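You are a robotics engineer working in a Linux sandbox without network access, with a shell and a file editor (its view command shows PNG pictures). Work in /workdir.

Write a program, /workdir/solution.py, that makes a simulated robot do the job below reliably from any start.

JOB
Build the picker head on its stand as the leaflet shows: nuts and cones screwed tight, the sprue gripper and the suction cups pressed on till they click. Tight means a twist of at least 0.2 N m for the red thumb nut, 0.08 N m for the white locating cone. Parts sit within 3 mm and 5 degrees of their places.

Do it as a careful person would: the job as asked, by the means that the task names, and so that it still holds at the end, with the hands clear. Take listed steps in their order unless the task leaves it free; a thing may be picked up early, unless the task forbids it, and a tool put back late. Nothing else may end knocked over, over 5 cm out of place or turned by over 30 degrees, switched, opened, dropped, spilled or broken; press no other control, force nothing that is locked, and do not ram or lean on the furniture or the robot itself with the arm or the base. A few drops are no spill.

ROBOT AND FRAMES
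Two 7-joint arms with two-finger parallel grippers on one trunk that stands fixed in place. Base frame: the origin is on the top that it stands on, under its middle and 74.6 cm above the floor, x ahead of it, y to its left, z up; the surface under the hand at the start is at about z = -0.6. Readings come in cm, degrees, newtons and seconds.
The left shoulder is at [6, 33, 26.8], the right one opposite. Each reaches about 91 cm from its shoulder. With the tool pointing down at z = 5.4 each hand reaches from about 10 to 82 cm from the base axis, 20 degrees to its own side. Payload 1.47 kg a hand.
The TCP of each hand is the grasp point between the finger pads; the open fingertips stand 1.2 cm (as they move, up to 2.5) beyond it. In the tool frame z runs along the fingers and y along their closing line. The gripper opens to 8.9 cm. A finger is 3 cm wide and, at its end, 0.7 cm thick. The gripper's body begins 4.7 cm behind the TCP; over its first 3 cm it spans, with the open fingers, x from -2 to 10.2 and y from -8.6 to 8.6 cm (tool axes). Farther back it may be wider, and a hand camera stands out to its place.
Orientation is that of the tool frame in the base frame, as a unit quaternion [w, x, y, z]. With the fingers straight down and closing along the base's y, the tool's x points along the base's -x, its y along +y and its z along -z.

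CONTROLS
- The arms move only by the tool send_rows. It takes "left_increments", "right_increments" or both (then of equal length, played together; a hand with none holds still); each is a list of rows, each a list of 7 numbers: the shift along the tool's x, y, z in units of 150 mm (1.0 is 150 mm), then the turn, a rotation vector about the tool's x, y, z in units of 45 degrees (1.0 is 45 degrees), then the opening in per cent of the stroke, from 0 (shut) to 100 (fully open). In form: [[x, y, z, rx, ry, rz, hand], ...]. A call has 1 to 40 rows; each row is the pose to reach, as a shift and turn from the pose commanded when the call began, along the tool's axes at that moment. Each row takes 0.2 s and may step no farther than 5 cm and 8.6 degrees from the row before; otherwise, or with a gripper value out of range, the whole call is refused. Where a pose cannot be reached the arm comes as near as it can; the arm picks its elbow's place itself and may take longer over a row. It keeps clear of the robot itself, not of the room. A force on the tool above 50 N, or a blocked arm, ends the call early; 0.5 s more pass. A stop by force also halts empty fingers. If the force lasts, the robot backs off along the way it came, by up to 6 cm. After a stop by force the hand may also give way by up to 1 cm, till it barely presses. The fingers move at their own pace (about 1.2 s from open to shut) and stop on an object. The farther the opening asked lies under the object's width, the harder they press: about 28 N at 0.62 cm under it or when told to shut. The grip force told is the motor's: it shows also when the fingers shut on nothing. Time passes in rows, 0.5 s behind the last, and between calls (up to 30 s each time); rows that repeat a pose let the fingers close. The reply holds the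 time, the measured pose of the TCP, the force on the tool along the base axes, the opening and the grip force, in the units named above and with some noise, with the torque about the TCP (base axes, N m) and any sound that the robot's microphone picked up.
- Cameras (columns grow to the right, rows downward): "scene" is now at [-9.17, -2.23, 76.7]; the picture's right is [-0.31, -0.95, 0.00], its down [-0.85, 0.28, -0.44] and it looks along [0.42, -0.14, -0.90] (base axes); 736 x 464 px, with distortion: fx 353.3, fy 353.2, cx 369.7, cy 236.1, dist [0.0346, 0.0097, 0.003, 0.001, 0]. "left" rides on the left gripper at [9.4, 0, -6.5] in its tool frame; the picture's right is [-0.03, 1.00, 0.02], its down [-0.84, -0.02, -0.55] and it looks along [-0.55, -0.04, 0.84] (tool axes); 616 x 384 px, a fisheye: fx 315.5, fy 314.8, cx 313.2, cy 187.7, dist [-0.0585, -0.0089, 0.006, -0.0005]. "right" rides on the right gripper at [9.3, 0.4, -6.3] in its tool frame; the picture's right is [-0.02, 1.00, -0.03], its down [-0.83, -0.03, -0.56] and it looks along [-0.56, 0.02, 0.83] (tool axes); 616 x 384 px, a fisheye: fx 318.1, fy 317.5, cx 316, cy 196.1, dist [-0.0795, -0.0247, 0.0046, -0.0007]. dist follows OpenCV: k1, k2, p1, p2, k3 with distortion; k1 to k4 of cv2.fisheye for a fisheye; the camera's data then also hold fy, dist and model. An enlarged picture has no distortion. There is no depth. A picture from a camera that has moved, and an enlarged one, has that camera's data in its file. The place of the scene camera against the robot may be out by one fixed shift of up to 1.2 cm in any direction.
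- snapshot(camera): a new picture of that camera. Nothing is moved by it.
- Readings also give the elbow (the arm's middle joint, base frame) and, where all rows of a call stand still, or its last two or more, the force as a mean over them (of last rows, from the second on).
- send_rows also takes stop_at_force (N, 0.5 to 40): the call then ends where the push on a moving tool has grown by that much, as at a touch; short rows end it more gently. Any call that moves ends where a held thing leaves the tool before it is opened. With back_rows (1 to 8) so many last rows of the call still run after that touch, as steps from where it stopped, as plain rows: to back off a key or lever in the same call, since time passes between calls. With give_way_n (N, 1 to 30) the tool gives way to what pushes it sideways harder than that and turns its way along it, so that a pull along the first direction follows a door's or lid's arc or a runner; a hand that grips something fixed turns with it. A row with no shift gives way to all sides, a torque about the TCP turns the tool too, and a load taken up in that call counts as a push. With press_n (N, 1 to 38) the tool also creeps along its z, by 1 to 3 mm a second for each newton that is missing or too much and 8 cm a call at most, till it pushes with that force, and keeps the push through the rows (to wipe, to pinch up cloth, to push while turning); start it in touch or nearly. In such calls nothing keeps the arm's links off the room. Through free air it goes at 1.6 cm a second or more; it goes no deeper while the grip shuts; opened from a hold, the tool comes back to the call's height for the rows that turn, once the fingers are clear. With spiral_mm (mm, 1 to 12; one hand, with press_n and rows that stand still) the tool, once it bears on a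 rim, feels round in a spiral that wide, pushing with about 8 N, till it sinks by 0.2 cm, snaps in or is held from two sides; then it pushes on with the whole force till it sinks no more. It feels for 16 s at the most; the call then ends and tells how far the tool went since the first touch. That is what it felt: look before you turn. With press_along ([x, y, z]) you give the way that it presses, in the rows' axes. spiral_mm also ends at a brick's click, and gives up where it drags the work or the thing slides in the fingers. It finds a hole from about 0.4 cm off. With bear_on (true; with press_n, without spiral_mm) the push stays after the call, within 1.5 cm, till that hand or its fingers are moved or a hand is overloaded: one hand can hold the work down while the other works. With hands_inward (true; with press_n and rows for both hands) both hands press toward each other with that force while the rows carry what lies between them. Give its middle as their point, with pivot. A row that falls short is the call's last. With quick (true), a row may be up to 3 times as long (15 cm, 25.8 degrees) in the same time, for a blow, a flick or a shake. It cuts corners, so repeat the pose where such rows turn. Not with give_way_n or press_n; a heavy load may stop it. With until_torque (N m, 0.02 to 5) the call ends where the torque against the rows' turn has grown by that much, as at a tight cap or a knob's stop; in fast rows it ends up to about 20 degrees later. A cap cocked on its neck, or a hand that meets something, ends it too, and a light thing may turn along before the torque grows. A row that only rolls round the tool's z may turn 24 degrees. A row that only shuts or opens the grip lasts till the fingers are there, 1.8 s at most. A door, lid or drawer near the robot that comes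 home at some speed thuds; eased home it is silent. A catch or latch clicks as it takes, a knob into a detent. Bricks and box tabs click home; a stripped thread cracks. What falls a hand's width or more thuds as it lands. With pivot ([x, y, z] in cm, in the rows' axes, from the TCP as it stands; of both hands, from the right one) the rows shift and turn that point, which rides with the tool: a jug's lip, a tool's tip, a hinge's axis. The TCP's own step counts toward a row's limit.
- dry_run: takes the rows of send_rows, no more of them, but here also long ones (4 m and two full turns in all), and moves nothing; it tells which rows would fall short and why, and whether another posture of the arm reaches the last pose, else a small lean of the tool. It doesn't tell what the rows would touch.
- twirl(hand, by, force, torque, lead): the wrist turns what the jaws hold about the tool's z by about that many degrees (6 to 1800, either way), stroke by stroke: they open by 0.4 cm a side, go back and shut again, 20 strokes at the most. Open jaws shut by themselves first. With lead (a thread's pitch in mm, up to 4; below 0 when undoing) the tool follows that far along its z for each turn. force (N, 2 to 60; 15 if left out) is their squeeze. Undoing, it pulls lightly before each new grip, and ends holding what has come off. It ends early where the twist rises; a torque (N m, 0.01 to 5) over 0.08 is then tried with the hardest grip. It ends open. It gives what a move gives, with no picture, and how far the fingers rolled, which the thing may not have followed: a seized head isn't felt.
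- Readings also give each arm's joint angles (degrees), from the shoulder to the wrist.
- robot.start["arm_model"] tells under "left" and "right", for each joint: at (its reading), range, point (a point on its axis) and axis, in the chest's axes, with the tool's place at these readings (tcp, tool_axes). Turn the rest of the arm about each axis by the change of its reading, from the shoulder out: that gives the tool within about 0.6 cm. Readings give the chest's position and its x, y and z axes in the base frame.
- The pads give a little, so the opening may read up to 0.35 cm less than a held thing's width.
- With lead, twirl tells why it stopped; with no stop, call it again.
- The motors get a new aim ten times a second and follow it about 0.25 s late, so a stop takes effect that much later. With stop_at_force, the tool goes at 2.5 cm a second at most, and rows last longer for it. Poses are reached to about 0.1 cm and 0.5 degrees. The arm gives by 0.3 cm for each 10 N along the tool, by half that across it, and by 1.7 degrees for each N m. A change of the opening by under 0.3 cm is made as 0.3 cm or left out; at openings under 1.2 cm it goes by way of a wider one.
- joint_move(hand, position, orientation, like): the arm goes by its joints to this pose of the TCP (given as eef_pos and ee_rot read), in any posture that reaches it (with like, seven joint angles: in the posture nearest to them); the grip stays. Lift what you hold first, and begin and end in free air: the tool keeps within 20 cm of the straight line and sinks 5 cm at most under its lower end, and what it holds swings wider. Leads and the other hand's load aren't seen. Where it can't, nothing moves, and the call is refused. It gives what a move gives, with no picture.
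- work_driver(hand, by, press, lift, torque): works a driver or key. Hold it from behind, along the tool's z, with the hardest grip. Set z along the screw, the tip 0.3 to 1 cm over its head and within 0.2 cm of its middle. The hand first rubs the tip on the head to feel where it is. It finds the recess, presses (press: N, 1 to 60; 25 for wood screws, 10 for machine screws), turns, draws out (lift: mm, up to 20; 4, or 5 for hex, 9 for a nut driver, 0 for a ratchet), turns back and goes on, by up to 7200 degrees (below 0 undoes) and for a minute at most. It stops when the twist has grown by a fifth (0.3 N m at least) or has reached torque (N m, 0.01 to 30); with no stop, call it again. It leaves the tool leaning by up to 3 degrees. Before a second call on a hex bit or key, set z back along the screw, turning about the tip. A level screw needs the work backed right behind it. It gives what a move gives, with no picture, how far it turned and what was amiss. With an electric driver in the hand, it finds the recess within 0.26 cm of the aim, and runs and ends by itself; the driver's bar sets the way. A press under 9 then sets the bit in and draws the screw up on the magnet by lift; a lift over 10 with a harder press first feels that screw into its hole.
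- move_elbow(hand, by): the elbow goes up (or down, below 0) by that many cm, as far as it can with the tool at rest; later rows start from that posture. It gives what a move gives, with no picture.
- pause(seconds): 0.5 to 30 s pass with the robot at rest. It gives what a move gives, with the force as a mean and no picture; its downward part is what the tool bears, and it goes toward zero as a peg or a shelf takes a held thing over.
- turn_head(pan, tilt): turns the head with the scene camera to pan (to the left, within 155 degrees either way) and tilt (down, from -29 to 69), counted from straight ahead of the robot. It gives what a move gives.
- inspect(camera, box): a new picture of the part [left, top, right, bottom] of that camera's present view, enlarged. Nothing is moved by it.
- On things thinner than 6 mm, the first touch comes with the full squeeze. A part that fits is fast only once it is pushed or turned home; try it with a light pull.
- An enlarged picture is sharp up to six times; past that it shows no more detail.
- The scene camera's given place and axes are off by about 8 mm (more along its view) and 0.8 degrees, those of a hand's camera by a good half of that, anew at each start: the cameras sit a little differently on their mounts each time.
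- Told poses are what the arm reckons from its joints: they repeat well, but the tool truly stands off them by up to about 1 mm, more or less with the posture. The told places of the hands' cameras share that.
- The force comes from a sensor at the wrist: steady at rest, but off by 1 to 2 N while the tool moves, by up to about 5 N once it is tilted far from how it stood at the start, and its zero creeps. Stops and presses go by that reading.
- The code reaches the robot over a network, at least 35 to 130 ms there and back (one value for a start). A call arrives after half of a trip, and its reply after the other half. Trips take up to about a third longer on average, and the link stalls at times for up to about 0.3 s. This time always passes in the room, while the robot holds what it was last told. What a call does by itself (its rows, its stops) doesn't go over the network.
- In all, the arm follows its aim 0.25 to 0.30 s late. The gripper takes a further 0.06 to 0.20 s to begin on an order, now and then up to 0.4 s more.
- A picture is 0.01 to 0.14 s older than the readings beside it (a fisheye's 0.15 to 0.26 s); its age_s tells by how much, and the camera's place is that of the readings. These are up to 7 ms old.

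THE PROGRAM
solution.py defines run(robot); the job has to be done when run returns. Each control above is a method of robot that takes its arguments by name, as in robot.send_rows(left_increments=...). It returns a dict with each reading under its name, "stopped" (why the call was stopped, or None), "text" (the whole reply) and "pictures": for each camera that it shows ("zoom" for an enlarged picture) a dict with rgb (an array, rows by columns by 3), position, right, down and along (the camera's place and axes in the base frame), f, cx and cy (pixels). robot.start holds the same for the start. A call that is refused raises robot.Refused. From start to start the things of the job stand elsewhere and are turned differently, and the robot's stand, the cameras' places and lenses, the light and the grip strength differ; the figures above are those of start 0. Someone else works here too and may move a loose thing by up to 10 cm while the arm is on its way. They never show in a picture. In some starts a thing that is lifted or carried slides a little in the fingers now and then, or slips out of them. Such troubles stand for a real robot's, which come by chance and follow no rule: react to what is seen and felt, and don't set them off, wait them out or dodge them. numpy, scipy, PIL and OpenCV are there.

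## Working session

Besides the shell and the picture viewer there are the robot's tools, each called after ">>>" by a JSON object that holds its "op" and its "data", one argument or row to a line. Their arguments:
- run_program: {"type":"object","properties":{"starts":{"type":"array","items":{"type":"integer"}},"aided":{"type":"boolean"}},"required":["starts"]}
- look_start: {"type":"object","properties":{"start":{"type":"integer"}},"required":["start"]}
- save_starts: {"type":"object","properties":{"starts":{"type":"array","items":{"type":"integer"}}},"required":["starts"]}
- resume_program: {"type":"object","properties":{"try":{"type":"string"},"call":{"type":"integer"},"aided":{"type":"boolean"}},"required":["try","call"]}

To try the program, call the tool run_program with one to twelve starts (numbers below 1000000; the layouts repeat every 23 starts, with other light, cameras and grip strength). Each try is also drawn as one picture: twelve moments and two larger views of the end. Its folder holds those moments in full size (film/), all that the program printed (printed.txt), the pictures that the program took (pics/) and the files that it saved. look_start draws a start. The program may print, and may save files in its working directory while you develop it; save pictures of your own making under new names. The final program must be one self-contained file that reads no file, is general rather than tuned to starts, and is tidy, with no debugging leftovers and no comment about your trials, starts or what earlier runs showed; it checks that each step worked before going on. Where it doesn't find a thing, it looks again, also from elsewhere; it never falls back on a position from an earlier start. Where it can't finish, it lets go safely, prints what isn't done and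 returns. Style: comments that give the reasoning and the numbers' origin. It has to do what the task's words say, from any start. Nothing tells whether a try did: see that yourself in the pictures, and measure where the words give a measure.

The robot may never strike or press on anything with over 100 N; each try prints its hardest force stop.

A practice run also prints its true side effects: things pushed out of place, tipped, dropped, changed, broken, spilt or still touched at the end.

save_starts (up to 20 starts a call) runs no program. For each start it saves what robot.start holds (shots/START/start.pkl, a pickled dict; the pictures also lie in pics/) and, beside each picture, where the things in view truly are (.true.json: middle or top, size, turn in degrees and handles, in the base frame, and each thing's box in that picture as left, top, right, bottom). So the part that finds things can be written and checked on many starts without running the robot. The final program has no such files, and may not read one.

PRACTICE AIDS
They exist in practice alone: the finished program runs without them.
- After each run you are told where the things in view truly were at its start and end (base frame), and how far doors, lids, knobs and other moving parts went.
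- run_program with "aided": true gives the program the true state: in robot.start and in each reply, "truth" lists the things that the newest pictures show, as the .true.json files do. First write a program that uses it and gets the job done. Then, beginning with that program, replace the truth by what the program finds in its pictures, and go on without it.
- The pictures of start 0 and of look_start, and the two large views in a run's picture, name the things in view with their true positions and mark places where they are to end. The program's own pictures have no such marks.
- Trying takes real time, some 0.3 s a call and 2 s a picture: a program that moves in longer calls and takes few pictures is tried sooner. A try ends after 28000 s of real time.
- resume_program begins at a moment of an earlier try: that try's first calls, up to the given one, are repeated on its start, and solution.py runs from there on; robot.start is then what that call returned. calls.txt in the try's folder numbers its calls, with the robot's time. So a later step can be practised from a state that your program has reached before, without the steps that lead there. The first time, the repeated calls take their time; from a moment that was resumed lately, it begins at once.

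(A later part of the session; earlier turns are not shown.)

```bash
cd /workdir && cat src/g_planner.py
```

```text
# ---------------------------------------------------------------- planning

HOVER = 7.0                  # the hand comes in a straight line from this far
LEVERS = np.radians([55, 55, 20, 40, 25, 25, 11])      # cm that the hand goes per degree of a joint
COLUMN_BALLS = 8             # so many of an arm's first balls stay where they are


def ball_gap(some, others):
    return (cdist(some[:, :3], others[:, :3]) - some[:, 3:] - others[:, 3]).min()


def shortest_way(places, tolls, is_clear):
    """The stops from place 0 to place 1, or None. A leg is checked only when it is needed."""
    lengths, queue, reached = cdist(places, places), [(0, 0, [0])], set()
    while queue:
        _, gone, way = heapq.heappop(queue)
        if way[-1] in reached or (len(way) > 1 and not is_clear(*way[-2:])):
            continue
        if way[-1] == 1:
            return way[1:]
        reached.add(way[-1])
        for k in {1, *np.argsort(lengths[way[-1]])[:28].tolist()} - reached:
            so_far = gone + lengths[way[-1], k] + tolls[k]
            heapq.heappush(queue, (so_far + lengths[k, 1], so_far, [*way, k]))
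    return None


def levelling(held, pitch):
    """How a held part would lean if let go at a pitch of the tool, and the pitch that spares it
    the tipping."""
    part = held.moved(Pose(pointing_down(0, pitch)))
    tipping = turn_onto(part.upward, Z)
    return angle_between(tipping @ part.pose.axis, Z), pitch + turn_vector(tipping)[1]


def fall_of(held, width, pitch):
    """Leaning pads can't bring every part all the way down: how far it has to be let fall."""
    tool = Pose(pointing_down(0, pitch))
    hand = np.vstack(hand_balls(round(width, 1)))
    return max(held.moved(tool).bottom + 0.05 - (tool(hand[:, :3])[:, 2] - hand[:, 3]).min(), 0)


def ways_to_set_down(held, width):
    """Lean, pitch and fall, the most upright first. Past these pitches the hand meets the bench."""
    ways = {(round(lean), round(pitch, 1))
            for lean, pitch in (levelling(held, pitch) for pitch in (0, -36, 36, 66))}
    for lean, pitch in sorted(ways, key=lambda way: (way[0], abs(way[1]))):
        if -38 < pitch < 68 and (fall := fall_of(held, width, pitch)) < 1.3:
            yield lean, pitch, fall
    yield 180, 0, fall_of(held, width, 0)        # failing those, it is left to tip over by itself


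def squared(held):
    """A part as the closing fingers leave it: in their middle, and flat against the pads."""
    axis = held.pose.axis
    normals = [axis, unit(Y - axis[1] * axis)] if held.kind.is_round else held.pose.R.T
    normal = max((side * normal for normal in normals for side in SIDES), key=lambda n: n[1])
    held = held.at(held.pose.turned(turn_onto(normal, Y), held.grip_point))
    return held.shifted(-held.middle[1] * Y)


def closings(part):
    """The tool's yaws at which level fingers close squarely on a part, and its width there."""
    if part.spins_freely:
        return [(yaw, part.size[1]) for yaw in range(0, 360, 15)]
    axes = [Z, np.cross(part.pose.axis, Z), part.pose.axis] if part.kind.is_round else part.pose.R.T
    return [(heading(axis) + side, size) for axis, size in zip(axes, part.size)
            if abs(axis[2]) < 0.7 and size < FULL_OPENING - 1 for side in (-90, 90)]


@dataclass(frozen=True)
class Grip:
    """A way to take a part."""
    yaw: float
    pitch: float = 0
    aside: float = 0             # the fingers' level shift along their pads, from the grip point
    rise: float = 0              # the share of its usual depth that the grip gives up

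    def closing(self, part):
        if part.spins_freely:
            return self.yaw, part.size[1]
        return min(closings(part), key=lambda closing: abs(wrap(closing[0] - self.yaw)))

    def serves_to_mount(self, part):
        return (not self.pitch and not self.rise and abs(self.aside) < (3 if part.kind is RAIL else 0.95)
                and self.closing(part)[1] == part.size[1])

    def holding(self, part):
        """The part in the tool's frame, and its width between the fingers."""
        return squared(part.moved(self.pose(part).inverse())), self.closing(part)[1]

    def least_lean(self, part):
        """How near to upright the part can be set down. Only a squat one bears a short fall."""
        return min((lean for lean, _, fall in ways_to_set_down(*self.holding(part))
                    if not fall or part.kind in (NUT, CUP)), default=np.inf)

    def pose(self, part):
        """The grip point comes to the middle of the level line across the 3.1 cm pads. Leaning
        pads reach it with a corner, which goes deeper, but stays 2.2 mm over the bench."""
        yaw, width = self.closing(part)
        depth = part.grip_point[2] - part.bottom - (0.22 if self.pitch else 0.3)
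        usual = part.scale * (part.kind.grip_z - part.kind.tip_z) + 0.7 * bool(self.pitch)
        depth = (1 - self.rise) * min(depth, usual if part.lean < 45 else 1.1)
        sine, cosine = abs(np.sin(np.radians(self.pitch))), np.cos(np.radians(self.pitch))
        from_corner = min(depth / max(sine, 1e-6), 3.1) / 2
        R = pointing_down(yaw, self.pitch)
        in_tool = [np.sign(self.pitch) * (from_corner - 1.55),
                   (part.grip_point - part.middle) @ R[:, 1],
                   fingertip(width) - (depth - from_corner * sine) / cosine]
        return Pose(R, part.grip_point - R @ in_tool + self.aside * toward(yaw))


def any_grip(grip):
    return True


@dataclass
class Reach:
    """A hand's pose at its work, with the straight way there."""
    arm: Arm
    pose: Pose
    back: np.ndarray             # from the pose to where the straight way begins
    opening: float
    cost: float = 0

    @property
    def hover(self):
        return self.pose.shifted(self.back)


class Planner:
    def __init__(self, room, arms):
        self.room, self.arms = room, arms
        self.shunned = []        # reaches that went badly
        self.random = np.random.default_rng(0)

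    @contextmanager
    def trying(self, reach):
        """A reach that ends in trouble costs more from then on, so that another gets its turn."""
        try:
            yield
        except Trouble:
            self.shunned.append(reach)
            raise

    def mishaps(self, reach):
        """How often such a reach has gone badly; one to the same place, but turned, counts less."""
        return sum(1 if norm(turn_vector(old.pose.R.T @ reach.pose.R)) < 25 else 0.4
                   for old in self.shunned
                   if old.arm is reach.arm and norm(old.pose.p - reach.pose.p) < 4)

    def other(self, arm):
        return self.arms[arm is self.arms[0]]

    def hand(self, pose, opening):
        return [np.c_[pose(group[:, :3]), share * group[:, 3]]
                for group, share in zip(hand_balls(round(opening, 1)), (1, self.room.caution))]

    def whole_arm(self, arm, joints):
        fingers, palm = self.hand(arm.forward(joints)[0], FULL_OPENING)
        return np.vstack([*arm.balls(joints), fingers[::15], palm[::7]])

    def gaps(self, arm, pose, joints, opening, obstacles, load=None, other=None):
        """The gaps left over the bench, about the fingers, the hand, the arm and the load, and
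        between the links. Without `other`, only the other arm's column counts: the rest can yield."""
        fingers, palm = self.hand(pose, opening)
        carried = balls(load.moved(pose).skin(0.6) if load else np.empty((0, 3)), 0)
        yield self.room.floor_gap(np.vstack([fingers, palm, carried]))
        yield self.room.gap(fingers, obstacles)
        yield self.room.gap(palm, obstacles)
        column, upper, fore, wrist = arm.balls(joints)
        margin = self.room.caution * SELF_GAP
        links = np.vstack([upper, fore, wrist]) + [0, 0, 0, margin]
        yield min(self.room.gap(links, obstacles), self.room.floor_gap(wrist))
        if load:
            yield self.room.gap(carried, obstacles)
        hand = np.vstack([fingers[::3], palm, carried[::3]])
        other = column * [1, -1, 1, 1] + [0, 0, 0, margin] if other is None else other
        yield min(ball_gap(hand, np.vstack([column, upper, fore, other])) - margin,
                  ball_gap(wrist, np.vstack([column, upper])) - margin,
                  ball_gap(links, other) - margin, AMPLE)

    def price(self, reach, obstacles):
        """Add what narrow gaps and a cramped arm cost; infinite if the reach can't be made."""
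        arm, worst, postures = reach.arm, 0, []
        for share in (0, 1, 0.25, 0.6):
            pose, cost = reach.pose.shifted(share * reach.back), 0
            postures.append(arm.posture(pose))
            if postures[-1] is None or np.ptp(postures, 0).max() > 220:
                return np.inf
            for k, gap in enumerate(self.gaps(arm, pose, postures[-1], reach.opening, obstacles)):
                if gap < 0:
                    return np.inf
                if k:            # to come near the bench is a reach's purpose
                    cost += 1 / (gap + 0.3) - 1 / (AMPLE + 0.3)
            worst = max(worst, cost)
        to_limits = abs(postures[0][:, None] - arm.limits).min()
        return reach.cost + worst + max(25 - to_limits, 0) / 15 + 5 * self.mishaps(reach)

    @staticmethod
    def cheapest(options, price):
        """The option (a reach, then its details) of least price, or None. A price is never
        under the reach's own cost, so the search can end early."""
        best, least = None, np.inf
        for option in sorted(options, key=lambda option: option[0].cost):
            if option[0].cost + 0.15 >= least:
                break
            cost = price(*option)
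            if cost < least:
                best, least = (replace(option[0], cost=cost), *option[1:]), cost
        return best

    def picking(self, part, arms, suits, try_hard=True, but=()):
        """The best reach and grip for a part, among the grips that suit, or None."""
        obstacles, bodies = self.room.obstacles([part, *but]), list(self.room.gaps_round(part, but))
        most = 7.4 if part.kind is RAIL else 1.2       # farther aside, the pads would miss it

        def options(grips):
            for grip in filter(suits, grips):
                pose, width = grip.pose(part), grip.closing(part)[1]
                backs = (Z, -pose.axis) if grip.pitch else (Z,)
                for arm, slack, back in itertools.product(arms, (1.4, 0.6), backs):
                    cost = (abs(grip.pitch) / 40 + 2.6 * (grip.aside / most) ** 2 + 2 * (width > 3.5)
                            + 4 * grip.rise ** 2 + 0.6 * (slack < 1) + 0.2 * (back is not Z)
                            + abs(level_distance(pose.p, arm.shoulder) - 40) / 60)
                    yield Reach(arm, pose, HOVER * back, width + slack, cost), grip

        def price(reach, grip):
            cost = self.price(reach, obstacles)
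            if cost == np.inf or self.mishaps(reach) >= 3 or not self.room.can_shift(part, reach.back, but):
                return np.inf
            seen = in_sight(part.skin(1.0), reach.hover(reach.arm.mount.p), bodies)
            return cost + 4 * (1 - seen.mean())

        yaws, asides = [yaw for yaw, _ in closings(part)], most * np.array([0, 0.3, -0.3, 0.7, -0.7])
        usual = itertools.product(yaws, (0, 15, -15, 27, -27, -35, 40, 52, 62), asides)
        # In a tight corner, the few grips that fit may lie between the usual ones.
        odd = self.random.uniform([0, -37, -most, 0], [360, 55, most, 0.8], (1200 * try_hard, 4))
        odd[::3, 1::2] = 0
        return (self.cheapest(options(itertools.starmap(Grip, usual)), price)
                or self.cheapest(options(itertools.starmap(Grip, odd)), price))

    def mounting(self, arms, seat):
        """The best reach from above to a seat, such that what the hand holds fits there, or None."""
        options = []
        for arm, (yaw, width), slack in itertools.product(arms, closings(seat), (1.0, 0.6)):
            pose = Grip(yaw, 0, arm.load.grip_point[0] if arm.load else 0).pose(seat)
            if Grip(yaw).serves_to_mount(seat):
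                # The camera sees most of the stand when it hangs over the stand's middle.
                cost = (level_distance(pose(arm.mount.p), self.room.stand.middle) / 10
                        + 0.6 * (slack < 1) + 2 * (level_distance(arm.pose.p, pose.p) > 10))
                options.append((Reach(arm, pose, (seat.kind.entry + HOVER) * Z, width + slack, cost),))
        obstacles = self.room.obstacles()
        best = self.cheapest(options, lambda reach: self.price(reach, obstacles))
        return best and best[0]

    def can_twirl(self, reach):
        """A twirl may roll the hand all the way round; it minds the robot, but not the room."""
        obstacles = self.room.obstacles(ROBOT_BASE + BARRED)
        return all(self.room.gap(self.hand(reach.pose @ Pose(turn(Z, roll)), reach.opening)[1],
                                 obstacles) > 0 for roll in range(0, 360, 10))

    def direct(self, seat, parts, try_hard=True):
        """The part, reach and grip that best fill a seat in one go; None if all are awkward."""
        plans = []
        for arm in self.arms:
            mounting = self.mounting([arm], seat)
            for part in parts:
                if mounting and part.kind is seat.kind and part.lean < 10:
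                    best = self.picking(part, [arm], lambda grip: grip.serves_to_mount(part), try_hard)
                    if best and best[0].cost < 6:
                        plans.append((best[0].cost + mounting.cost, part, *best))
        return min(plans, key=lambda plan: plan[0])[1:] if plans else None

    def will_be_shut_in(self, part):
        """The rails overhang the plate: would a part be hard to take when its turn comes?"""
        if level_distance(part.middle, self.room.stand.middle) > 17 or part.kind is RAIL:
            return False
        later, step = copy.copy(self.room), KINDS.index(part.kind)
        later.built = [later.seat(kind, place) for kind in KINDS[:step + 1] for place in kind.seats]
        later.loose = [other for other in later.loose if other.kind in KINDS[step:]]
        best = Planner(later, self.arms).picking(part, self.arms, any_grip)
        return not best or best[0].cost > 4

    def is_handy(self, part):
        """Whether a part is easily brought on: to a seat if it stands, or else nearer to upright."""
        if part.lean < 10:
            return bool(self.direct(self.room.next_seat(part.kind), [part], False))
        return bool(self.picking(
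            part, self.arms, lambda grip: grip.least_lean(part) < part.lean - 45, False))

    def putting(self, arm, held, width, near, but=()):
        """The best reach that sets a held part on the bench, as near to upright as can be, or None."""
        obstacles, spots = self.room.obstacles(but), self.room.free_spots(self.arms, near)
        handy = {}

        def price(reach):
            part = held.moved(reach.pose)
            if self.room.gap(balls(part.skin(1.0), 1.5), obstacles) < 0:
                return np.inf
            cost, part = self.price(reach, obstacles), part.settled(self.room.level)
            lie = (*part.middle.round(), part.spins_freely or round(heading(reach.pose.R[:, 1])))
            if cost < np.inf and lie not in handy:
                handy[lie] = self.is_handy(part)
            return cost + 3 * (not handy.get(lie))

        for _, pitch, fall in ways_to_set_down(held, width):
            options = []
            for (rank, spot), yaw in itertools.product(enumerate(spots), range(0, 360, 30)):
                part = held.moved(Pose(pointing_down(yaw, pitch)))
                pose = Pose(pointing_down(yaw, pitch), spot - [*part.middle[:2], part.bottom - fall])
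                for slant in range(1 + (abs(pitch) > 10)):
                    back, cost = HOVER * unit(Z - slant * pose.axis), rank / 4 + 0.1 * slant
                    options.append((Reach(arm, pose, back, width + 1.4, cost),))
            best = self.cheapest(options, price)
            if best:
                return best[0]
        return None

    def moving(self, part):
        """The reach and the grip by which to take a part to a roomy spot, nearer to upright if
        that can be done, or None."""
        def suits(grip):
            return grip not in failed and grip.least_lean(part) < most_lean

        for most_lean in (max(part.lean - 45, 10), 190):
            failed = []
            while len(failed) < 6 and (best := self.picking(part, self.arms, suits)):
                reach, grip = best
                held, width = grip.holding(part)
                put = self.putting(reach.arm, held, width, part.middle, [part])
                if put and held.moved(put.pose).lean < most_lean:
                    return best
                failed.append(grip)
        return None

    def nudging(self, part):
        """A reach that sets the shut fingertips beside a part, and the level push that brings it
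        to where a grip fits, or at least elsewhere; or None."""
        obstacles, but_part = self.room.obstacles(), self.room.obstacles([part])
        fingers, options = hand_balls(0)[0][:, :3], []
        for ahead in map(toward, heading(self.room.stand.pose.R[:, 0]) + np.arange(0, 360, 15)):
            for length in (2, 4, 7):
                if not self.room.can_shift(part, length * ahead):
                    break
                cost = 4 * (not self.picking(part.shifted(length * ahead), self.arms, any_grip,
                                             False, [part])) - length / 4
                for yaw, pitch, roll, aside, up in self.random.uniform(
                        [0, -35, -35, -0.5, 0.2], [360, 60, 35, 0.5, 1.1], (40, 5)):
                    R = pointing_down(yaw, *self.random.random() * np.array([pitch, roll]))
                    tips = fingers @ R.T
                    at = part.middle + aside * part.radius * np.cross(Z, ahead) - fingertip(0) * R[:, 2]
                    at[2] = max(part.bottom, part.middle[2] - 1.2) + up - tips[:, 2].min()
                    while part.distance(tips + at, 1).min() < 0.25:
                        at -= 0.15 * ahead
                    back = HOVER * unit(Z - 2 * self.random.random() * R[:, 2])
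                    options += [(Reach(arm, Pose(R, at), back, 0, cost), length * ahead)
                                for arm in self.arms]

        def price(reach, push):
            cost = self.price(reach, obstacles)
            for share in (1, 0.6, 0.3):
                if cost < np.inf:
                    on = replace(reach, pose=reach.pose.shifted(share * push))
                    cost = max(cost, self.price(on, but_part))
            return cost

        return self.cheapest(options, price)

    def route(self, arm, goal, other_joints):
        """Postures through which an arm gets to another with room to spare, or None. They are
        sought on the way it came and among raised and drawn-in forms of both ends, then among
        blends of those."""
        obstacles, other = self.room.obstacles(), self.whole_arm(self.other(arm), other_joints)

        def toll(joints):
            """A load is carried low: should it slip, it then bounces less far."""
            return 5 + 4 * bool(arm.load) * max(arm.forward(joints)[0].p[2] - 15, 0)

        def gaps(joints):
            return np.array([*self.gaps(arm, arm.forward(joints)[0], joints, arm.opening, obstacles,
                                        arm.load, other)])

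        def is_free(joints):
            """Only near an end may a gap be under 1 cm, and hardly narrower than it is there."""
            needed = [at_end - 0.12 for end, at_end in ends if norm((joints - end) * LEVERS) < 8]
            found = gaps(joints)
            return all(found > np.min([*needed, np.ones_like(found)], 0))

        @lru_cache(maxsize=None)
        def is_clear(a, b):
            leg = (stops[b] - stops[a]) * LEVERS
            if a == 0 and sum(unit(leg) @ unit(balk * LEVERS) > 0.85 for balk in arm.balks[-12:]) > 1:
                return False     # the robot's own guard has twice stopped a start in that direction
            shares = np.arange(1, norm(leg) // 1.5 + 1) * 0.618 % 1     # well spread from the first on
            return all(is_free(stops[a] + share * (stops[b] - stops[a])) for share in shares)

        if abs(goal - arm.joints).max() < 8 and norm(arm.forward(goal)[0].p - arm.pose.p) < 0.3:
            return []
        stops = [arm.joints, goal]
        ends = [(end, gaps(end)) for end in stops]
        if ends[1][1].min() < -0.05:
            return None
        # A twirl leaves the elbow swung out; the shoulder alone lifts the hand from any posture.
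        more = [arm.joints - lift * arm.senses * (np.arange(7) == 1) for lift in (12, 25)]
        more += arm.trail[-8:]
        for end in (arm.pose, arm.forward(goal)[0]):
            bearing = heading(end.p - arm.shoulder)
            yaws = heading(end.R[:, 1]) + 90 - bearing, 90, -90
            more += [arm.posture(end.shifted(rise * Z)) for rise in (5, 12, 24)]
            more += [arm.posture(arm.perch(bearing, reach, height, yaw)) for yaw in yaws
                     for reach, height in ((30, 15), (32, 22), (21, 42), (36, 42))]
        for _ in range(3):
            stops += [joints for joints in more if joints is not None and is_free(joints)]
            way = shortest_way(np.array(stops) * LEVERS, list(map(toll, stops)), is_clear)
            if way:
                return [stops[k] for k in way]
            a, b = self.random.choice(stops, (2, 100))
            more = a + self.random.random((100, 1)) * (b - a) + self.random.normal(0, 15, a.shape)
            more = np.clip(more * (np.arange(7) != 2), *arm.limits.T)
        return None

    def parkings(self, arm, work):
        """Postures in which an arm leaves room for the other's balls: the best, and then
        others that point clearly elsewhere."""
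        obstacles, found = self.room.obstacles(), []
        for bearing, reach, yaw in itertools.product(range(-165, 61, 15), (26, 40), (0, 90, -90)):
            pose = arm.perch(arm.inward * bearing, reach, 40, yaw)
            joints = arm.posture(pose)
            if joints is not None and min(self.gaps(arm, pose, joints, arm.opening, obstacles)) > 1.5:
                gap = ball_gap(self.whole_arm(arm, joints)[COLUMN_BALLS:], work)
                if gap > SELF_GAP:
                    # Drawn in, an arm leans its elbow back over the work.
                    cost = abs(bearing + 75) / 60 + abs(yaw) / 300 - reach / 20
                    found.append((cost - min(gap, 7), joints))
        while found:
            best = min(found, key=lambda pair: pair[0])[1]
            yield best
            found = [(cost, joints) for cost, joints in found if abs(joints[0] - best[0]) > 50]
```

```bash
cd /workdir && cat src/d_arm.py src/f_room.py
```

```text
# ---------------------------------------------------------------- the arms

def between(corners, step, degrees):
    """Poses along straight lines from the first corner (left out) through the others."""
    poses = []
    for a, b in zip(corners, corners[1:]):
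        count = max(norm(b.p - a.p) / step, norm(turn_vector(a.R.T @ b.R)) / degrees, 1)
        poses += [a.towards(b, share) for share in np.linspace(0, 1, int(np.ceil(count)) + 1)[1:]]
    return poses


class Trouble(Exception):
    """A step did not go as planned. With `look_again`, things may lie elsewhere now."""

    def __init__(self, what, look_again=True):
        super().__init__(what)
        self.look_again = look_again


class NoRoom(Trouble):
    """No plan keeps the margins."""


class Link:
    """The line to the robot; it keeps the newest readings and counts the clicks heard."""

    def __init__(self, robot):
        self.robot, self.readings, self.clicks = robot, dict(robot.start), 0

    def __call__(self, control, **arguments):
        try:
            reply = getattr(self.robot, control)(**arguments)
        except self.robot.Refused as refusal:
            raise Trouble(f"the robot refused: {refusal}", look_again=False) from refusal
        self.readings.update(reply)
        self.clicks += any(line.startswith("heard") and ("snap" in line or "click" in line)
                           for line in reply["text"].splitlines())
        return reply


class Arm:
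    def __init__(self, link, name):
        self.link, self.name = link, name
        start = link.robot.start
        model, chest = start["arm_model"][name], np.array(start["chest position"])
        self.zero = np.array(model["at"])
        self.limits = np.array(model["range"]) + np.outer([5, 3, 5, 1, 5, 5, 8], [1, -1])
        self.points, self.axes = np.array(model["point"]) + chest, unit(np.array(model["axis"]))
        self.tool = Pose(np.array(model["tool_axes"]).T, model["tcp"] + chest)
        upright, points, axes = self.forward(np.zeros(7))
        self.shoulder, self.senses = points[0], np.sign(axes.sum(1))
        self.links = points[3] - points[0], points[5] - points[3], upright.p - points[5]
        self.opening = FULL_OPENING
        self.load = None                                  # the part held, in the tool's frame
        self.trail = []                                   # the postures that it has swung from
        self.balks = []                                   # the swings that have just fallen short
        self.inward = -np.sign(self.shoulder[1])          # the arms are mirror images
        self.camera = Camera()
        self.lens = View(start["pictures"][name], self.camera)
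        self.mount = self.pose.inverse() @ self.lens.told

    def reading(self, what):
        return np.array(self.link.readings[f"{self.name}_{what}"], float)

    @property
    def pose(self):
        w, x, y, z = self.reading("ee_rot")
        return Pose(Rotation.from_quat([x, y, z, w]).as_matrix(), self.reading("eef_pos"))

    @property
    def joints(self):
        return self.reading("joint angles")

    @property
    def width(self):
        return float(self.reading("gripper_width"))

    def forward(self, joints):
        """The tool's pose, and a point and the direction of each joint's axis."""
        R, shift, points, axes = np.eye(3), np.zeros(3), [], []
        for point, axis, angle in zip(self.points, self.axes, joints - self.zero):
            points.append(R @ point + shift)
            axes.append(R @ axis)
            R = R @ turn(axis, angle)
            shift = points[-1] - R @ point
        return Pose(R, shift) @ self.tool, np.array(points), np.array(axes)

    def balls(self, joints):
        """Balls that fill the arm: its column, its upper arm, its forearm and its wrist."""
        tool, points, axes = self.forward(joints)
        axes = axes * self.senses[:, None]
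        shoulder, elbow, wrist = points[1::2]
        out, up, across, on = axes[1] * self.inward, axes[2], -axes[3] * self.inward, axes[4]

        def chain(radius, *corners):
            return balls(np.vstack([spaced(a, b, 4.1) for a, b in zip(corners, corners[1:])]), radius)

        return (chain(5, shoulder - 24 * Z, shoulder),
                chain(5.3, shoulder - out, shoulder + 8 * out, shoulder + 8 * out + 15 * up,
                      shoulder + 13 * up, shoulder + 22 * up),
                chain(4.9, elbow - 2 * across, elbow + 7 * across, wrist + 6 * across - 24 * on,
                      wrist - 20 * on, wrist - 10 * on),
                chain(4.2, wrist - 8 * on, wrist + 4 * axes[5], wrist - 4 * axes[5], wrist,
                      tool(-25 * Z), tool(-17 * Z)))

    def posture(self, goal):
        """Joint angles for a pose with the elbow straight up and the wrist least bent, or None.

        Each angle of the last joint fixes the wrist's place and so the arm's triangle. The
        right one is where the forearm stands square to the axis of the sixth joint."""
        upper, fore, hand = self.links
        l1, l2 = norm(upper), norm(fore)

        def solve(q7):
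            x6 = -np.cos(q7)[:, None] * goal.R[:, 0] + np.sin(q7)[:, None] * goal.R[:, 1]
            y6 = -np.sin(q7)[:, None] * goal.R[:, 0] - np.cos(q7)[:, None] * goal.R[:, 1]
            x, y, z = (goal.p - hand[2] * goal.axis - hand[0] * x6 - self.shoulder).T
            q1, slope, span = np.arctan2(y, x), np.arctan2(np.hypot(x, y), z), norm([x, y, z], axis=0)
            c1, c2 = ((a * a + span ** 2 - b * b) / (2 * a * span) for a, b in ((l1, l2), (l2, l1)))
            q2 = slope - np.arccos(np.clip(c1, -1, 1)) - np.arctan2(upper[0], upper[2])
            lean = slope + np.arccos(np.clip(c2, -1, 1)) - np.arctan2(fore[0], fore[2])
            x4 = np.c_[np.cos(lean) * np.cos(q1), np.cos(lean) * np.sin(q1), -np.sin(lean)]
            z4 = np.c_[np.sin(lean) * np.cos(q1), np.sin(lean) * np.sin(q1), np.cos(lean)]
            q5 = np.arctan2(-(x4 * y6).sum(1), y6[:, 1] * np.cos(q1) - y6[:, 0] * np.sin(q1))
            q6 = np.arctan2(-(z4 * x6).sum(1), z4 @ goal.axis)
            joints = np.degrees([q1, q2, 0 * q1, lean - q2, q5, q6, q7]).T * self.senses
            return joints, (z4 * y6).sum(1), c1 < 0.995

        grid = np.linspace(-np.pi, np.pi, 91)
        skew = solve(grid)[1]
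        k = np.flatnonzero(skew[:-1] * skew[1:] <= 0)
        joints, skew, reached = solve(grid[k] + (grid[1] - grid[0]) * skew[k] / (skew[k] - skew[k + 1]))
        free = (joints > self.limits[:, 0]) & (joints < self.limits[:, 1])
        joints = joints[reached & free.all(1) & (abs(skew) < 0.02) & (abs(joints[:, 4]) < 115)]
        return joints[abs(joints[:, 4]).argmin()] if len(joints) else None

    def perch(self, bearing, reach, height, yaw=0):
        """A pose with the fingers down, by its bearing and its reach from this arm's column.
        At yaw 0 the camera is on the far side, and the last joint in the middle of its range."""
        return Pose(pointing_down(bearing + 180 + yaw),
                    [*(self.shoulder + reach * toward(bearing))[:2], height])

    def rows(self, poses):
        here, percent = self.pose.inverse(), 100 * self.opening / FULL_OPENING
        return [[*(by.p / 15).tolist(), *(turn_vector(by.R) / 45).tolist(), percent]
                for by in (here @ pose for pose in poses)]

    def send(self, rows, **options):
        return self.link("send_rows", **{f"{self.name}_increments": rows}, **options)

    def follow(self, corners, step=3.0, **options):
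        """Through the poses in straight lines, `step` cm or 7 degrees a row at most."""
        poses = between([self.pose, *corners], step, 7)
        # 24 rows turn by less than half a turn, so a row's rotation vector is never in doubt.
        for k in range(0, len(poses), 24):
            reply = self.send(self.rows(poses[k:k + 24]), **options)
            if reply["stopped"]:
                break
        return reply

    def slide(self, goal, step=2.0, **options):
        return self.follow([goal], step, **options)

    def stay(self, count=1, **options):
        return self.send([[0.0] * 6 + [100 * self.opening / FULL_OPENING]] * count, **options)

    def set_opening(self, opening):
        self.opening = float(np.clip(opening, 0, FULL_OPENING))
        return self.stay()

    def is_gripping(self):
        """Empty fingers reach the opening asked and stop pressing; even a soft cup takes 5 N.
        Rubber may spring back for a moment, so slack fingers get time to close again."""
        for _ in range(3):
            if self.reading("grasp_force") > 2:
                return True
            self.stay(2)
        return False

    def bear_down(self, most):
        """Push by about 2 N more at each step; tells whether it came to a click or to that force.
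        The loaded arm also gives sideways, by 2 mm for each 10 N. That would tip the work, so
        each step steers it back."""
        start, clicks, rows = self.pose, self.link.clicks, []
        for _ in range(36):
            rows += self.rows([Pose(start.R, [*start.p[:2], self.pose.p[2] - 0.15])])
            if self.send(rows[-1:])["stopped"]:
                return self.link.clicks > clicks
            is_done = self.link.clicks > clicks or self.reading("contact_force")[2] > most
            if is_done or self.pose.p[2] < start.p[2] - 1:
                break
        # Rows count from the pose commanded, not from the one reached: all steps are taken back.
        back = -np.sum(rows, 0)[:6]
        self.send([[*(share * back).tolist(), rows[0][6]] for share in (0.3, 0.6, 1)])
        return is_done

    def swing(self, joints):
        """Straight through the joints' space, in legs so short that the robot takes no detour.
        Rows would let the elbow drift, so they serve only where a leg is refused."""
        start = self.joints
        self.trail.append(start)
        self.balks.append(joints - start)
        count = int(abs(joints - start)[:6].max() / 45) + 1
        for leg in np.linspace(start, joints, 6 * count + 1)[1:].reshape(count, 6, 7):
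            poses = [self.forward(step)[0] for step in leg]
            x, y, z, w = Rotation.from_matrix(poses[-1].R).as_quat().tolist()
            try:
                reply = self.link("joint_move", hand=self.name, position=poses[-1].p.tolist(),
                                  orientation=[w, x, y, z], like=leg[-1].tolist())
            except Trouble:
                reply = self.follow(poses)
            self.check_arrival(reply, poses[-1])
        self.balks = []

    def glide(self, goal, step=2.0):
        """A straight move through free air."""
        self.check_arrival(self.slide(goal, step), goal)

    def check_arrival(self, reply, goal):
        self.check_grip()
        if reply["stopped"] or norm(self.pose.p - goal.p) > 1:
            raise Trouble(f"the {self.name} arm was held up", look_again=bool(reply["stopped"]))

    def check_grip(self):
        if self.load and not self.is_gripping():
            name, self.load = self.load.kind.name, None
            raise Trouble(f"the {name} left the fingers")

    def can_follow(self, corners):
        """The robot's own word on a straight way, by its model of itself."""
        rows = self.rows(between([self.pose, *corners], 3, 20))
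        reply = self.link("dry_run", **{f"{self.name}_increments": rows})
        return "would fall short" not in reply["text"]

    def picture(self, point=None, radius=None):
        """A picture from this hand, enlarged to a ball about a point if one is given."""
        if point is None:
            return self.link("snapshot", camera=self.name)["pictures"][self.name]
        local = (self.pose @ self.mount @ self.camera.fix).local(point)
        half = np.clip(self.lens.focal[0] * np.arctan(radius / norm(local)), 40, 190)
        middle = np.clip(self.lens.pixels(local), half, self.lens.size - half)
        box = np.r_[middle - half, middle + half].astype(int).tolist()
        return self.link("inspect", camera=self.name, box=box)["pictures"]["zoom"]
# ---------------------------------------------------------------- the room

AMPLE = 2.0                  # a gap beyond this is as good as any
SELF_GAP = 0.5               # what the robot itself keeps between its links
LEAST_CAUTION = 0.1


class Room:
    """What is known of the robot's surroundings. The bench stands in a corner, with a wall
    along its far edge and one along its right end."""

    def __init__(self, bench):
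        self.bench = bench
        self.level = TALLEST_THING            # until the bench has been looked over
        self.stand = self.leaflet = self.rack = self.clutter = None
        self.loose, self.built = [], []
        self.doubted = []                     # where parts seemed to lie but could not be had
        self.caution = 1.0                    # the share of the usual margins that is kept

    @property
    def scale(self):
        return self.stand.scale

    def fixtures(self):
        foot = self.stand and replace(self.stand, shape=STAND_FOOT)
        return [body for body in (self.stand, foot, self.rack, self.leaflet, *self.built) if body]

    def bodies(self, but=()):
        return [b for b in (*self.fixtures(), *self.loose, *ROBOT_BASE) if b not in but]

    def obstacles(self, but=()):
        """Each obstacle with the margin that its uncertain place calls for."""
        margins = {self.leaflet: 0.5 + 0.5 * self.caution, self.clutter: 0.5,
                   self.rack: 0.15 * self.caution, **dict.fromkeys(MAST, SELF_GAP * self.caution)}
        return [(body, margins.get(body, 0))
                for body in (*self.bodies(), self.clutter, *BARRED) if body and body not in but]

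    def seat(self, kind, place):
        """A part as it is to sit."""
        return Part(kind.shape, Pose(self.stand.pose.R, self.stand.point(place)), self.scale, kind)

    def next_seat(self, kind):
        return self.seat(kind, kind.seats[sum(part.kind is kind for part in self.built)])

    def floor_gap(self, balls):
        """Well past the bench's edge nothing has been looked at, so the hand stays high there."""
        floor = np.where(inset(self.bench, balls[:, :3]) < -12, TALLEST_THING - 5, self.level)
        return (balls[:, 2] - balls[:, 3] - floor).min()

    def gap(self, balls, obstacles):
        points, radii = balls[:, :3], balls[:, 3]
        local, half = self.bench.pose.local(points), self.bench.shape.half
        least = np.minimum(half[0] - local[:, 0], half[1] + local[:, 1]) - 3
        middle = points.mean(0)
        size = norm(points - middle, axis=1).max()
        for body, margin in obstacles:
            within = radii.max() + margin + AMPLE
            if norm(body.middle - middle) < body.radius + size + within:
                least = np.minimum(least, body.distance(points, within) - margin)
        return min((least - radii).min(), AMPLE)

    def gaps_round(self, part, but=()):
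        """The shapes have no holes, so what a part stands in or on overlaps it; that is left out."""
        skin = part.skin(0.4)
        gaps = {body: body.distance(skin, 0.4).min() for body in self.bodies([part, *but])}
        return {body: gap for body, gap in gaps.items() if gap > -0.2}

    def can_shift(self, part, by, but=()):
        way = np.vstack([part.skin(0.4) + share * by for share in (0.2, 0.45, 0.7, 1)])
        return all(body.distance(way, 0.4).min() > min(gap, 0.2) - 0.15
                   for body, gap in self.gaps_round(part, but).items())

    def map_fixtures(self, views):
        """Find what is no part. It stays where it is, so this is done once, from all the pictures
        taken while getting to know the bench."""
        self.leaflet = find_leaflet(views, self.bench, self.level) or self.leaflet
        self.rack = self.clutter = None
        self.rack = find_rack(self.chart(views), self.bench, self.scale, self.level, self.bodies())
        self.map_parts(views)
        self.map_clutter(views)

    def map_clutter(self, views):
        chart = bench_chart(views, self.bench, 1.0, self.fixtures() + self.loose)
        for body in self.bodies(but=self.loose):
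            chart.cross_out(body, 2)
        self.clutter = Clutter(chart, self.level, self.loose)

    def chart(self, views):
        chart = bench_chart(views, self.bench, 0.25, self.fixtures())
        for body in filter(None, (self.leaflet, self.rack)):
            chart.cross_out(body, 0.8)
        return chart

    def doubts(self, part):
        """Reasons to take a find for a mere patch of colour."""
        return (sum(level_distance(part.middle, place) < 2 for place in self.doubted)
                + all(norm(part.middle - foot.pose.p) > 60 for foot in ARM_FEET)
                + bool(self.clutter and self.clutter.distance(part.middle[None], 5) < 5))

    def map_parts(self, views):
        """Find the loose parts, large ones first: a small pattern also fits on a piece of a large
        thing. Gives the finds that are too unsure for the map."""
        self.loose, unsure, chart = [], [], self.chart(views)
        for kind in (RAIL, SPRUE, CONE, STEM, NUT, CUP):
            found, wanted, free = [], self.lacking(kind), chart.free.copy()
            # Glare or a bystander may have a part's colour, so the unsure ones get rivals.
            while sum(sureness > 1 for sureness, _ in found) < wanted > len(found) - 3:
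                sureness, part = pick_out(chart, kind, self.scale, self.level, self.bodies())
                if not part:
                    break
                found.append((sureness - 0.2 * self.doubts(part), part))
                chart.cross_out(part, 0.6)
            chart.free = free
            for sureness, part in sorted(found, key=lambda pair: -pair[0]):
                if sureness > 0.8 and self.lacking(kind):
                    self.loose.append(part)
                    chart.cross_out(part, 0.6)
                else:
                    unsure.append(part)
        return unsure

    def lacking(self, kind):
        return len(kind.seats) - sum(part.kind is kind for part in self.built + self.loose)

    def lies_on_the_work(self, part):
        skin = part.skin(0.4)
        skin = skin[skin[:, 2] > self.stand.pose.p[2] - 0.3]
        return any((body.distance(skin) < 0.4).any() for body in (self.stand, *self.built))

    def free_spots(self, arms, near):
        """Roomy places on the bench, best first: on the way from a point to the stand, and in
        easy reach of both arms."""
        half = self.bench.shape.half - 7
        spots = self.bench.pose(lattice(*(spaced(-h, h, 2) for h in half[:2]), [0]).reshape(-1, 3))
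        spots[:, 2] = self.level + 1
        space = np.min([body.distance(spots, 11) - margin for body, margin in self.obstacles()], 0)
        to_stand = level_distance(spots, self.stand.middle)
        space = np.minimum(space, to_stand - 11)
        cost = np.maximum(10 - space, 0) + (level_distance(spots, near) + to_stand) / 15
        cost += np.maximum(15 - inset(self.bench, spots), 0) / 2
        for arm in arms:
            cost += np.maximum(abs(level_distance(spots, arm.shoulder) - 43) - 16, 0) / 2
        cost += np.maximum(14 - spots[:, 0], 0)         # beside and behind the mast it is cramped
        found = []
        for k in np.argsort(cost):
            if len(found) < 14 and space[k] > 4 and all(norm(spots[k] - s) > 5 for s in found):
                found.append(spots[k])
        return [spot - Z for spot in found]
```

```bash
cd /workdir && cat src/c_vision.py
```

```text
# ------------------------------------------------------------------ vision

def told_camera_pose(picture):
    axes = np.array([picture["right"], picture["down"], picture["along"]], float).T
    return Pose(Rotation.from_matrix(axes).as_matrix(), picture["position"])


def sample(image, pixels):
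    """Bilinear values at an (n, m, 2) array of pixel places."""
    return cv2.remap(image, pixels.astype(np.float32), None, cv2.INTER_LINEAR,
                     borderMode=cv2.BORDER_REPLICATE)


def ramp(value, low, high):
    return np.clip((value - low) / (high - low), 0, 1)


def solid_clouds(bodies):
    return [body.point(solid.skin(max(body.radius / 12, 0.6)))
            for body in bodies for solid in body.shape.solids]


@dataclass(eq=False)
class Camera:
    """What is learnt about a camera while it is used."""
    fix: Pose = Pose()            # its true pose in its told one
    white: tuple = None           # how it shows the white of the walls and the arms
    bench: tuple = None           # the bench's tints

    def learn_colours(self, views):
        pixels = np.vstack([view.rgb[::3, ::3].reshape(-1, 3) for view in views])
        pixels = pixels[pixels.max(1) < 250]
        light = pixels.min(1)
        self.white = np.median(pixels[light >= np.percentile(light, 88)], 0).astype(np.float32)
        # The bench is the one large surface that is short of red.
        tints = np.vstack([np.dstack(view.tints()).reshape(-1, 3)[::7] for view in views])
        tints = tints[tints[:, 2] > -2.2]
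        self.bench = np.median(tints[tints[:, 0] < 0.6 * np.percentile(tints[:, 0], 5)], 0)


class View:
    """A picture with its lens, and the parts of the robot that stood in front of it."""

    def __init__(self, picture, camera, own_bodies=(), own_balls=()):
        self.picture, self.camera = picture, camera
        self.own_bodies, self.own_balls = own_bodies, own_balls
        self.rgb = np.ascontiguousarray(picture["rgb"], np.uint8)
        self.size = np.array(self.rgb.shape[1::-1])
        self.focal = np.array([picture["f"], picture.get("fy", picture["f"])])
        self.centre = np.array([picture["cx"], picture["cy"]])
        self.model, self.dist = picture.get("model"), picture.get("dist")
        self.told = told_camera_pose(picture)
        self._slopes = None

    @property
    def pose(self):
        return self.told @ self.camera.fix

    def reduced(self, point, pixels_per_cm):
        """The same view with no more than so many pixels to the cm at a point."""
        factor = int(self.pixels_per_cm(point) / pixels_per_cm + 0.5)
        if factor < 2:
            return self
        width, height = self.size // factor
        rgb = cv2.resize(self.rgb[:height * factor, :width * factor], (width, height),
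                         interpolation=cv2.INTER_AREA)
        (f, fy), (cx, cy) = self.focal / factor, (self.centre + 0.5) / factor - 0.5
        return View({**self.picture, "rgb": rgb, "f": f, "fy": fy, "cx": cx, "cy": cy},
                    self.camera, self.own_bodies, self.own_balls)

    def pixels(self, local):
        """Pixel places of points given in the camera's own axes."""
        x, y, z = np.moveaxis(local, -1, 0)
        k = self.dist
        if self.model == "fisheye":
            r = np.maximum(np.hypot(x, y), 1e-9)
            a = np.arctan2(r, z)
            # Past 1.45 rad the polynomial folds back; such points are sent off the picture.
            gain = np.where(a < 1.45, a * np.polyval([*k[::-1], 1], a * a), 9) / r
            x, y = x * gain, y * gain
        else:
            z = np.maximum(z, 1e-3)
            x, y = x / z, y / z
            if k is not None:
                rr = x * x + y * y
                gain = 1 + k[0] * rr + k[1] * rr ** 2 + k[4] * rr ** 3
                gain = np.where(rr < 3, gain, 9)
                x, y = (x * gain + 2 * k[2] * x * y + k[3] * (rr + 2 * x * x),
                        y * gain + k[2] * (rr + 2 * y * y) + 2 * k[3] * x * y)
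        return np.stack([x, y], -1) * self.focal + self.centre

    def project(self, points):
        return self.pixels(self.pose.local(points))

    def rays(self, pixels):
        """Directions in the base frame; the lens model is inverted by iteration."""
        wanted = (np.asarray(pixels, float) - self.centre) / self.focal
        flat = wanted.copy()
        for _ in range(1 if self.dist is None else 15):
            a = norm(flat, axis=-1, keepdims=True)
            if self.model == "fisheye":
                a = np.minimum(a, 1.44)
                local = np.concatenate([unit(flat) * np.sin(a), np.cos(a)], -1)
            else:
                local = np.concatenate([flat, np.ones_like(a)], -1)
            flat += wanted - (self.pixels(local) - self.centre) / self.focal
        return unit(local) @ self.pose.R.T

    def on_level(self, pixels, z):
        rays = self.rays(pixels)
        return self.pose.p + rays * (z - self.pose.p[2]) / np.minimum(rays[..., 2:], -1e-3)

    def shows(self, pixels, border=3):
        return ((pixels >= border) & (pixels < self.size - border)).all(-1)

    def pixels_per_cm(self, point):
        return self.focal[0] / norm(point - self.pose.p)

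    def tints(self):
        """Logarithms of red and of blue over green, and of the lightness against white."""
        image = (cv2.GaussianBlur(self.rgb.astype(np.float32), (0, 0), 1) + 2) / self.camera.white
        red, green, blue = np.log(cv2.split(image))
        return red - green, blue - green, np.log(image.mean(2))

    @cached_property
    def colours(self):
        """For each colour, how well each pixel shows it, from 0 to 1. The bounds lie in the
        gaps between the clusters that the materials form among these logarithms."""
        red, blue, light = self.tints()
        bench_red, bench_blue, bench_light = self.camera.bench
        benchlike = red / bench_red                     # sheen takes it from 1 toward 0
        beside = blue - np.clip(benchlike, 0, 1.6) * bench_blue
        grey = ramp(abs(benchlike), 0.45, 0.25) * ramp(abs(blue), 0.35, 0.2)
        maps = {
            # A black thing mirrors the bench's tint, but weakly and darkly.
            "bench": ramp(benchlike - 0.2 * ramp(light - bench_light, 0.4, 0), 0.3, 0.5)
                     * ramp(abs(beside), 0.25, 0.15) * ramp(light - bench_light, -1.1, -0.8),
            "red": ramp(red + 0.6 * np.minimum(blue, 0), 0.12, 0.35) * ramp(light, -2.6, -2.2),
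            "blue": ramp(blue - max(bench_blue, 0), 0.12, 0.3) * ramp(red, -0.1, -0.25),
            "brass": ramp(-np.maximum(beside, blue) - np.maximum(red, 0), 0.1, 0.3)
                     * ramp(light, -2.5, -2.1),
            "pale": grey * ramp(light, -1.05, -0.75),
            "dark": grey * ramp(light, -0.6, -0.9)}
        return {name: image.astype(np.float32) for name, image in maps.items()}

    def only(self, colour):
        """The same view, white where it shows a colour and black elsewhere."""
        rgb = np.dstack([255 * (cv2.blur(self.colours[colour], (3, 3)) > 0.4)] * 3)
        return View({**self.picture, "rgb": rgb}, self.camera, self.own_bodies, self.own_balls)

    def blot(self, mask, clouds):
        """A mask with 0 over each cloud of points."""
        mask = mask.copy()
        for cloud in clouds:
            pixels = self.project(cloud)
            pixels = pixels[self.shows(pixels, -self.size.max())]
            if len(pixels):
                cv2.fillConvexPoly(mask, cv2.convexHull(pixels.round().astype(np.int32)), 0)
        return cv2.erode(mask, np.ones((3, 3)), borderValue=0)

    @cached_property
    def unhidden(self):
        """1 where the picture shows neither the robot nor the fisheye's black rim."""
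        mask = np.zeros(self.rgb.shape[:2], np.float32)
        rim = 0.93 * self.focal[0] if self.model == "fisheye" else 9 * self.focal[0]
        cv2.circle(mask, self.centre.astype(int), int(rim), 1, cv2.FILLED)
        ball = unit(Box(2, 2, -1, 1).skin(0.7))
        return self.blot(mask, [*solid_clouds(self.own_bodies),
                                *(b[:3] + b[3] * ball for b in self.own_balls)])

    def uncovered(self, bodies):
        return self.blot(self.unhidden, solid_clouds(bodies))

    def edge_strength(self, pixels, normals):
        """Colour change per pixel across given normals. The root evens out dark and light."""
        if self._slopes is None:
            image = np.sqrt(self.rgb.astype(np.float32) + 8) * 16
            image = cv2.GaussianBlur(image, (0, 0), 1.2 if self.dist is None else 0.7)
            self._slopes = [cv2.Sobel(image, -1, *order, scale=1 / 8) for order in ((1, 0), (0, 1))]
            self.grain = np.median(norm(self._slopes[0][::4, ::4], axis=2))
        across = sum(sample(slope, pixels) * normals[:, None, k, None]
                     for k, slope in enumerate(self._slopes))
        return norm(across, axis=2) / max(3 * self.grain, 1.2)


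class Outline:
    """The edges of a body that a view should show, as pixels and normals."""

    def __init__(self, view, body, others=()):
        local, tangents = body.edges(view.pose.p)
        points = body.point(local)
        pixels = view.project(points)
        along = (view.project(points + 0.01 * tangents) - pixels) / 0.01
        self.gain = view.pixels_per_cm(body.middle)
        keep = view.shows(pixels) & (norm(along, axis=1) > 0.25 * self.gain)
        keep[keep] = in_sight(points[keep], view.pose.p, [body, *others])
        self.view, self.keep, self.local, self.pixels = view, keep, local[keep], pixels[keep]
        self.normals = unit(along[keep])[:, ::-1] * [1, -1]

    def match(self, reach):
        """Find the picture's edge within `reach` pixels of each point, favouring near ones."""
        steps = np.arange(-np.ceil(reach) - 1, np.ceil(reach) + 2)
        s = self.view.edge_strength(
            self.pixels[:, None] + steps[:, None] * self.normals[:, None], self.normals)
        before, peak, after = s[:, :-2], s[:, 1:-1], s[:, 2:]
        merit = np.sqrt(peak) * ((peak >= before) & (peak > after) & (peak > 1))
        merit = merit * np.exp(-(steps[1:-1] / reach) ** 2)
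        best = np.arange(len(s)), merit.argmax(1)
        bend = np.minimum(before[best] - 2 * peak[best] + after[best], -1e-6)
        self.offsets = steps[1:-1][best[1]] + np.clip((before - after)[best] / (2 * bend), -1, 1)
        self.weights = np.where(merit[best] > 0, np.minimum(peak[best] / 4, 1), 0)
        self.targets = self.pixels + self.offsets[:, None] * self.normals
        return self

    def misses(self, body, camera=None):
        """How far, in pixels, the matched edges lie from those of a body so placed."""
        local = (camera or self.view.pose).local(body.point(self.local))
        return ((self.view.pixels(local) - self.targets) * self.normals).sum(1)


def robust_fit(misses, weights, x, spread, tolerance, rounds=3):
    """Gauss-Newton that discounts misses beyond `tolerance`, with x held to 0 +- spread."""
    x = np.array(x, float)
    r = misses(x)
    J = np.array([(misses(x + 1e-4 * e) - r) / 1e-4 for e in np.eye(len(x))]).T
    prior = np.diag(1 / np.square(spread))
    for _ in range(rounds):
        w = weights / (1 + (r / tolerance) ** 2) ** 2 / tolerance ** 2
        step = -np.linalg.solve(J.T @ (J * w[:, None]) + prior, J.T @ (w * r) + prior @ x)
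        x, r = x + step, r + J @ step
    return x


def fit_body(views, body, spread, others=(), axes=np.eye(3), reach=0.2):
    """Move a body onto the edges in the views. `spread` tells how far it may be off, in cm
    and degrees about `axes`. Gives the body and the share of its outline that was seen."""
    def placed(x):
        return body.at(body.pose.nudged(np.r_[axes @ x[:3], axes @ x[3:]], body.middle))

    def outlines(x, reach):
        found = [Outline(view, placed(x), [*others, *view.own_bodies]) for view in views]
        return [o.match(max(reach * o.gain, 2.5)) for o in found if len(o.pixels)]

    x = np.zeros(6)
    for r in np.geomspace(reach, 0.025, 5):
        seen = outlines(x, r)
        if not seen:
            return body, 0.0
        # Neighbouring points err alike, so each counts for a tenth of a measurement.
        x = robust_fit(lambda x: np.concatenate([o.misses(placed(x)) for o in seen]),
                       np.concatenate([o.weights for o in seen]) / 10, x, spread,
                       max(r * seen[0].gain / 2, 1.2))
    hits = [(abs(o.misses(placed(x))) < max(0.025 * o.gain, 1.2)) & (o.weights > 0) for o in seen]
    return placed(x), np.concatenate(hits).mean()


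def search_body(views, guesses, span, step, others=(), axes=(X, Y)):
    """Slide each guess along some axes by up to `span` cm; give the one whose outline then lies
    best on edges. The views are coarsened until an edge is about as wide as a step."""
    views = [view.reduced(guesses[0].middle, 1.7 / step) for view in views]
    steps = spaced(-span, span, step)
    shifts = lattice(*[steps] * len(axes)).reshape(-1, len(axes)) @ np.array(axes)
    found = []
    for body in guesses:
        total, count = np.zeros(len(shifts)), 10
        for view in views:
            outline = Outline(view, body, [*others, *view.own_bodies])
            if len(outline.pixels):
                pixels = view.project(body.point(outline.local)[:, None] + shifts)
                strength = view.edge_strength(pixels, outline.normals)
                total, count = total + (strength / (strength + 2)).sum(0), count + len(pixels)
        found.append((total.max() / count, body.shifted(shifts[total.argmax()])))
    return max(found, key=lambda pair: pair[0])[1]
```

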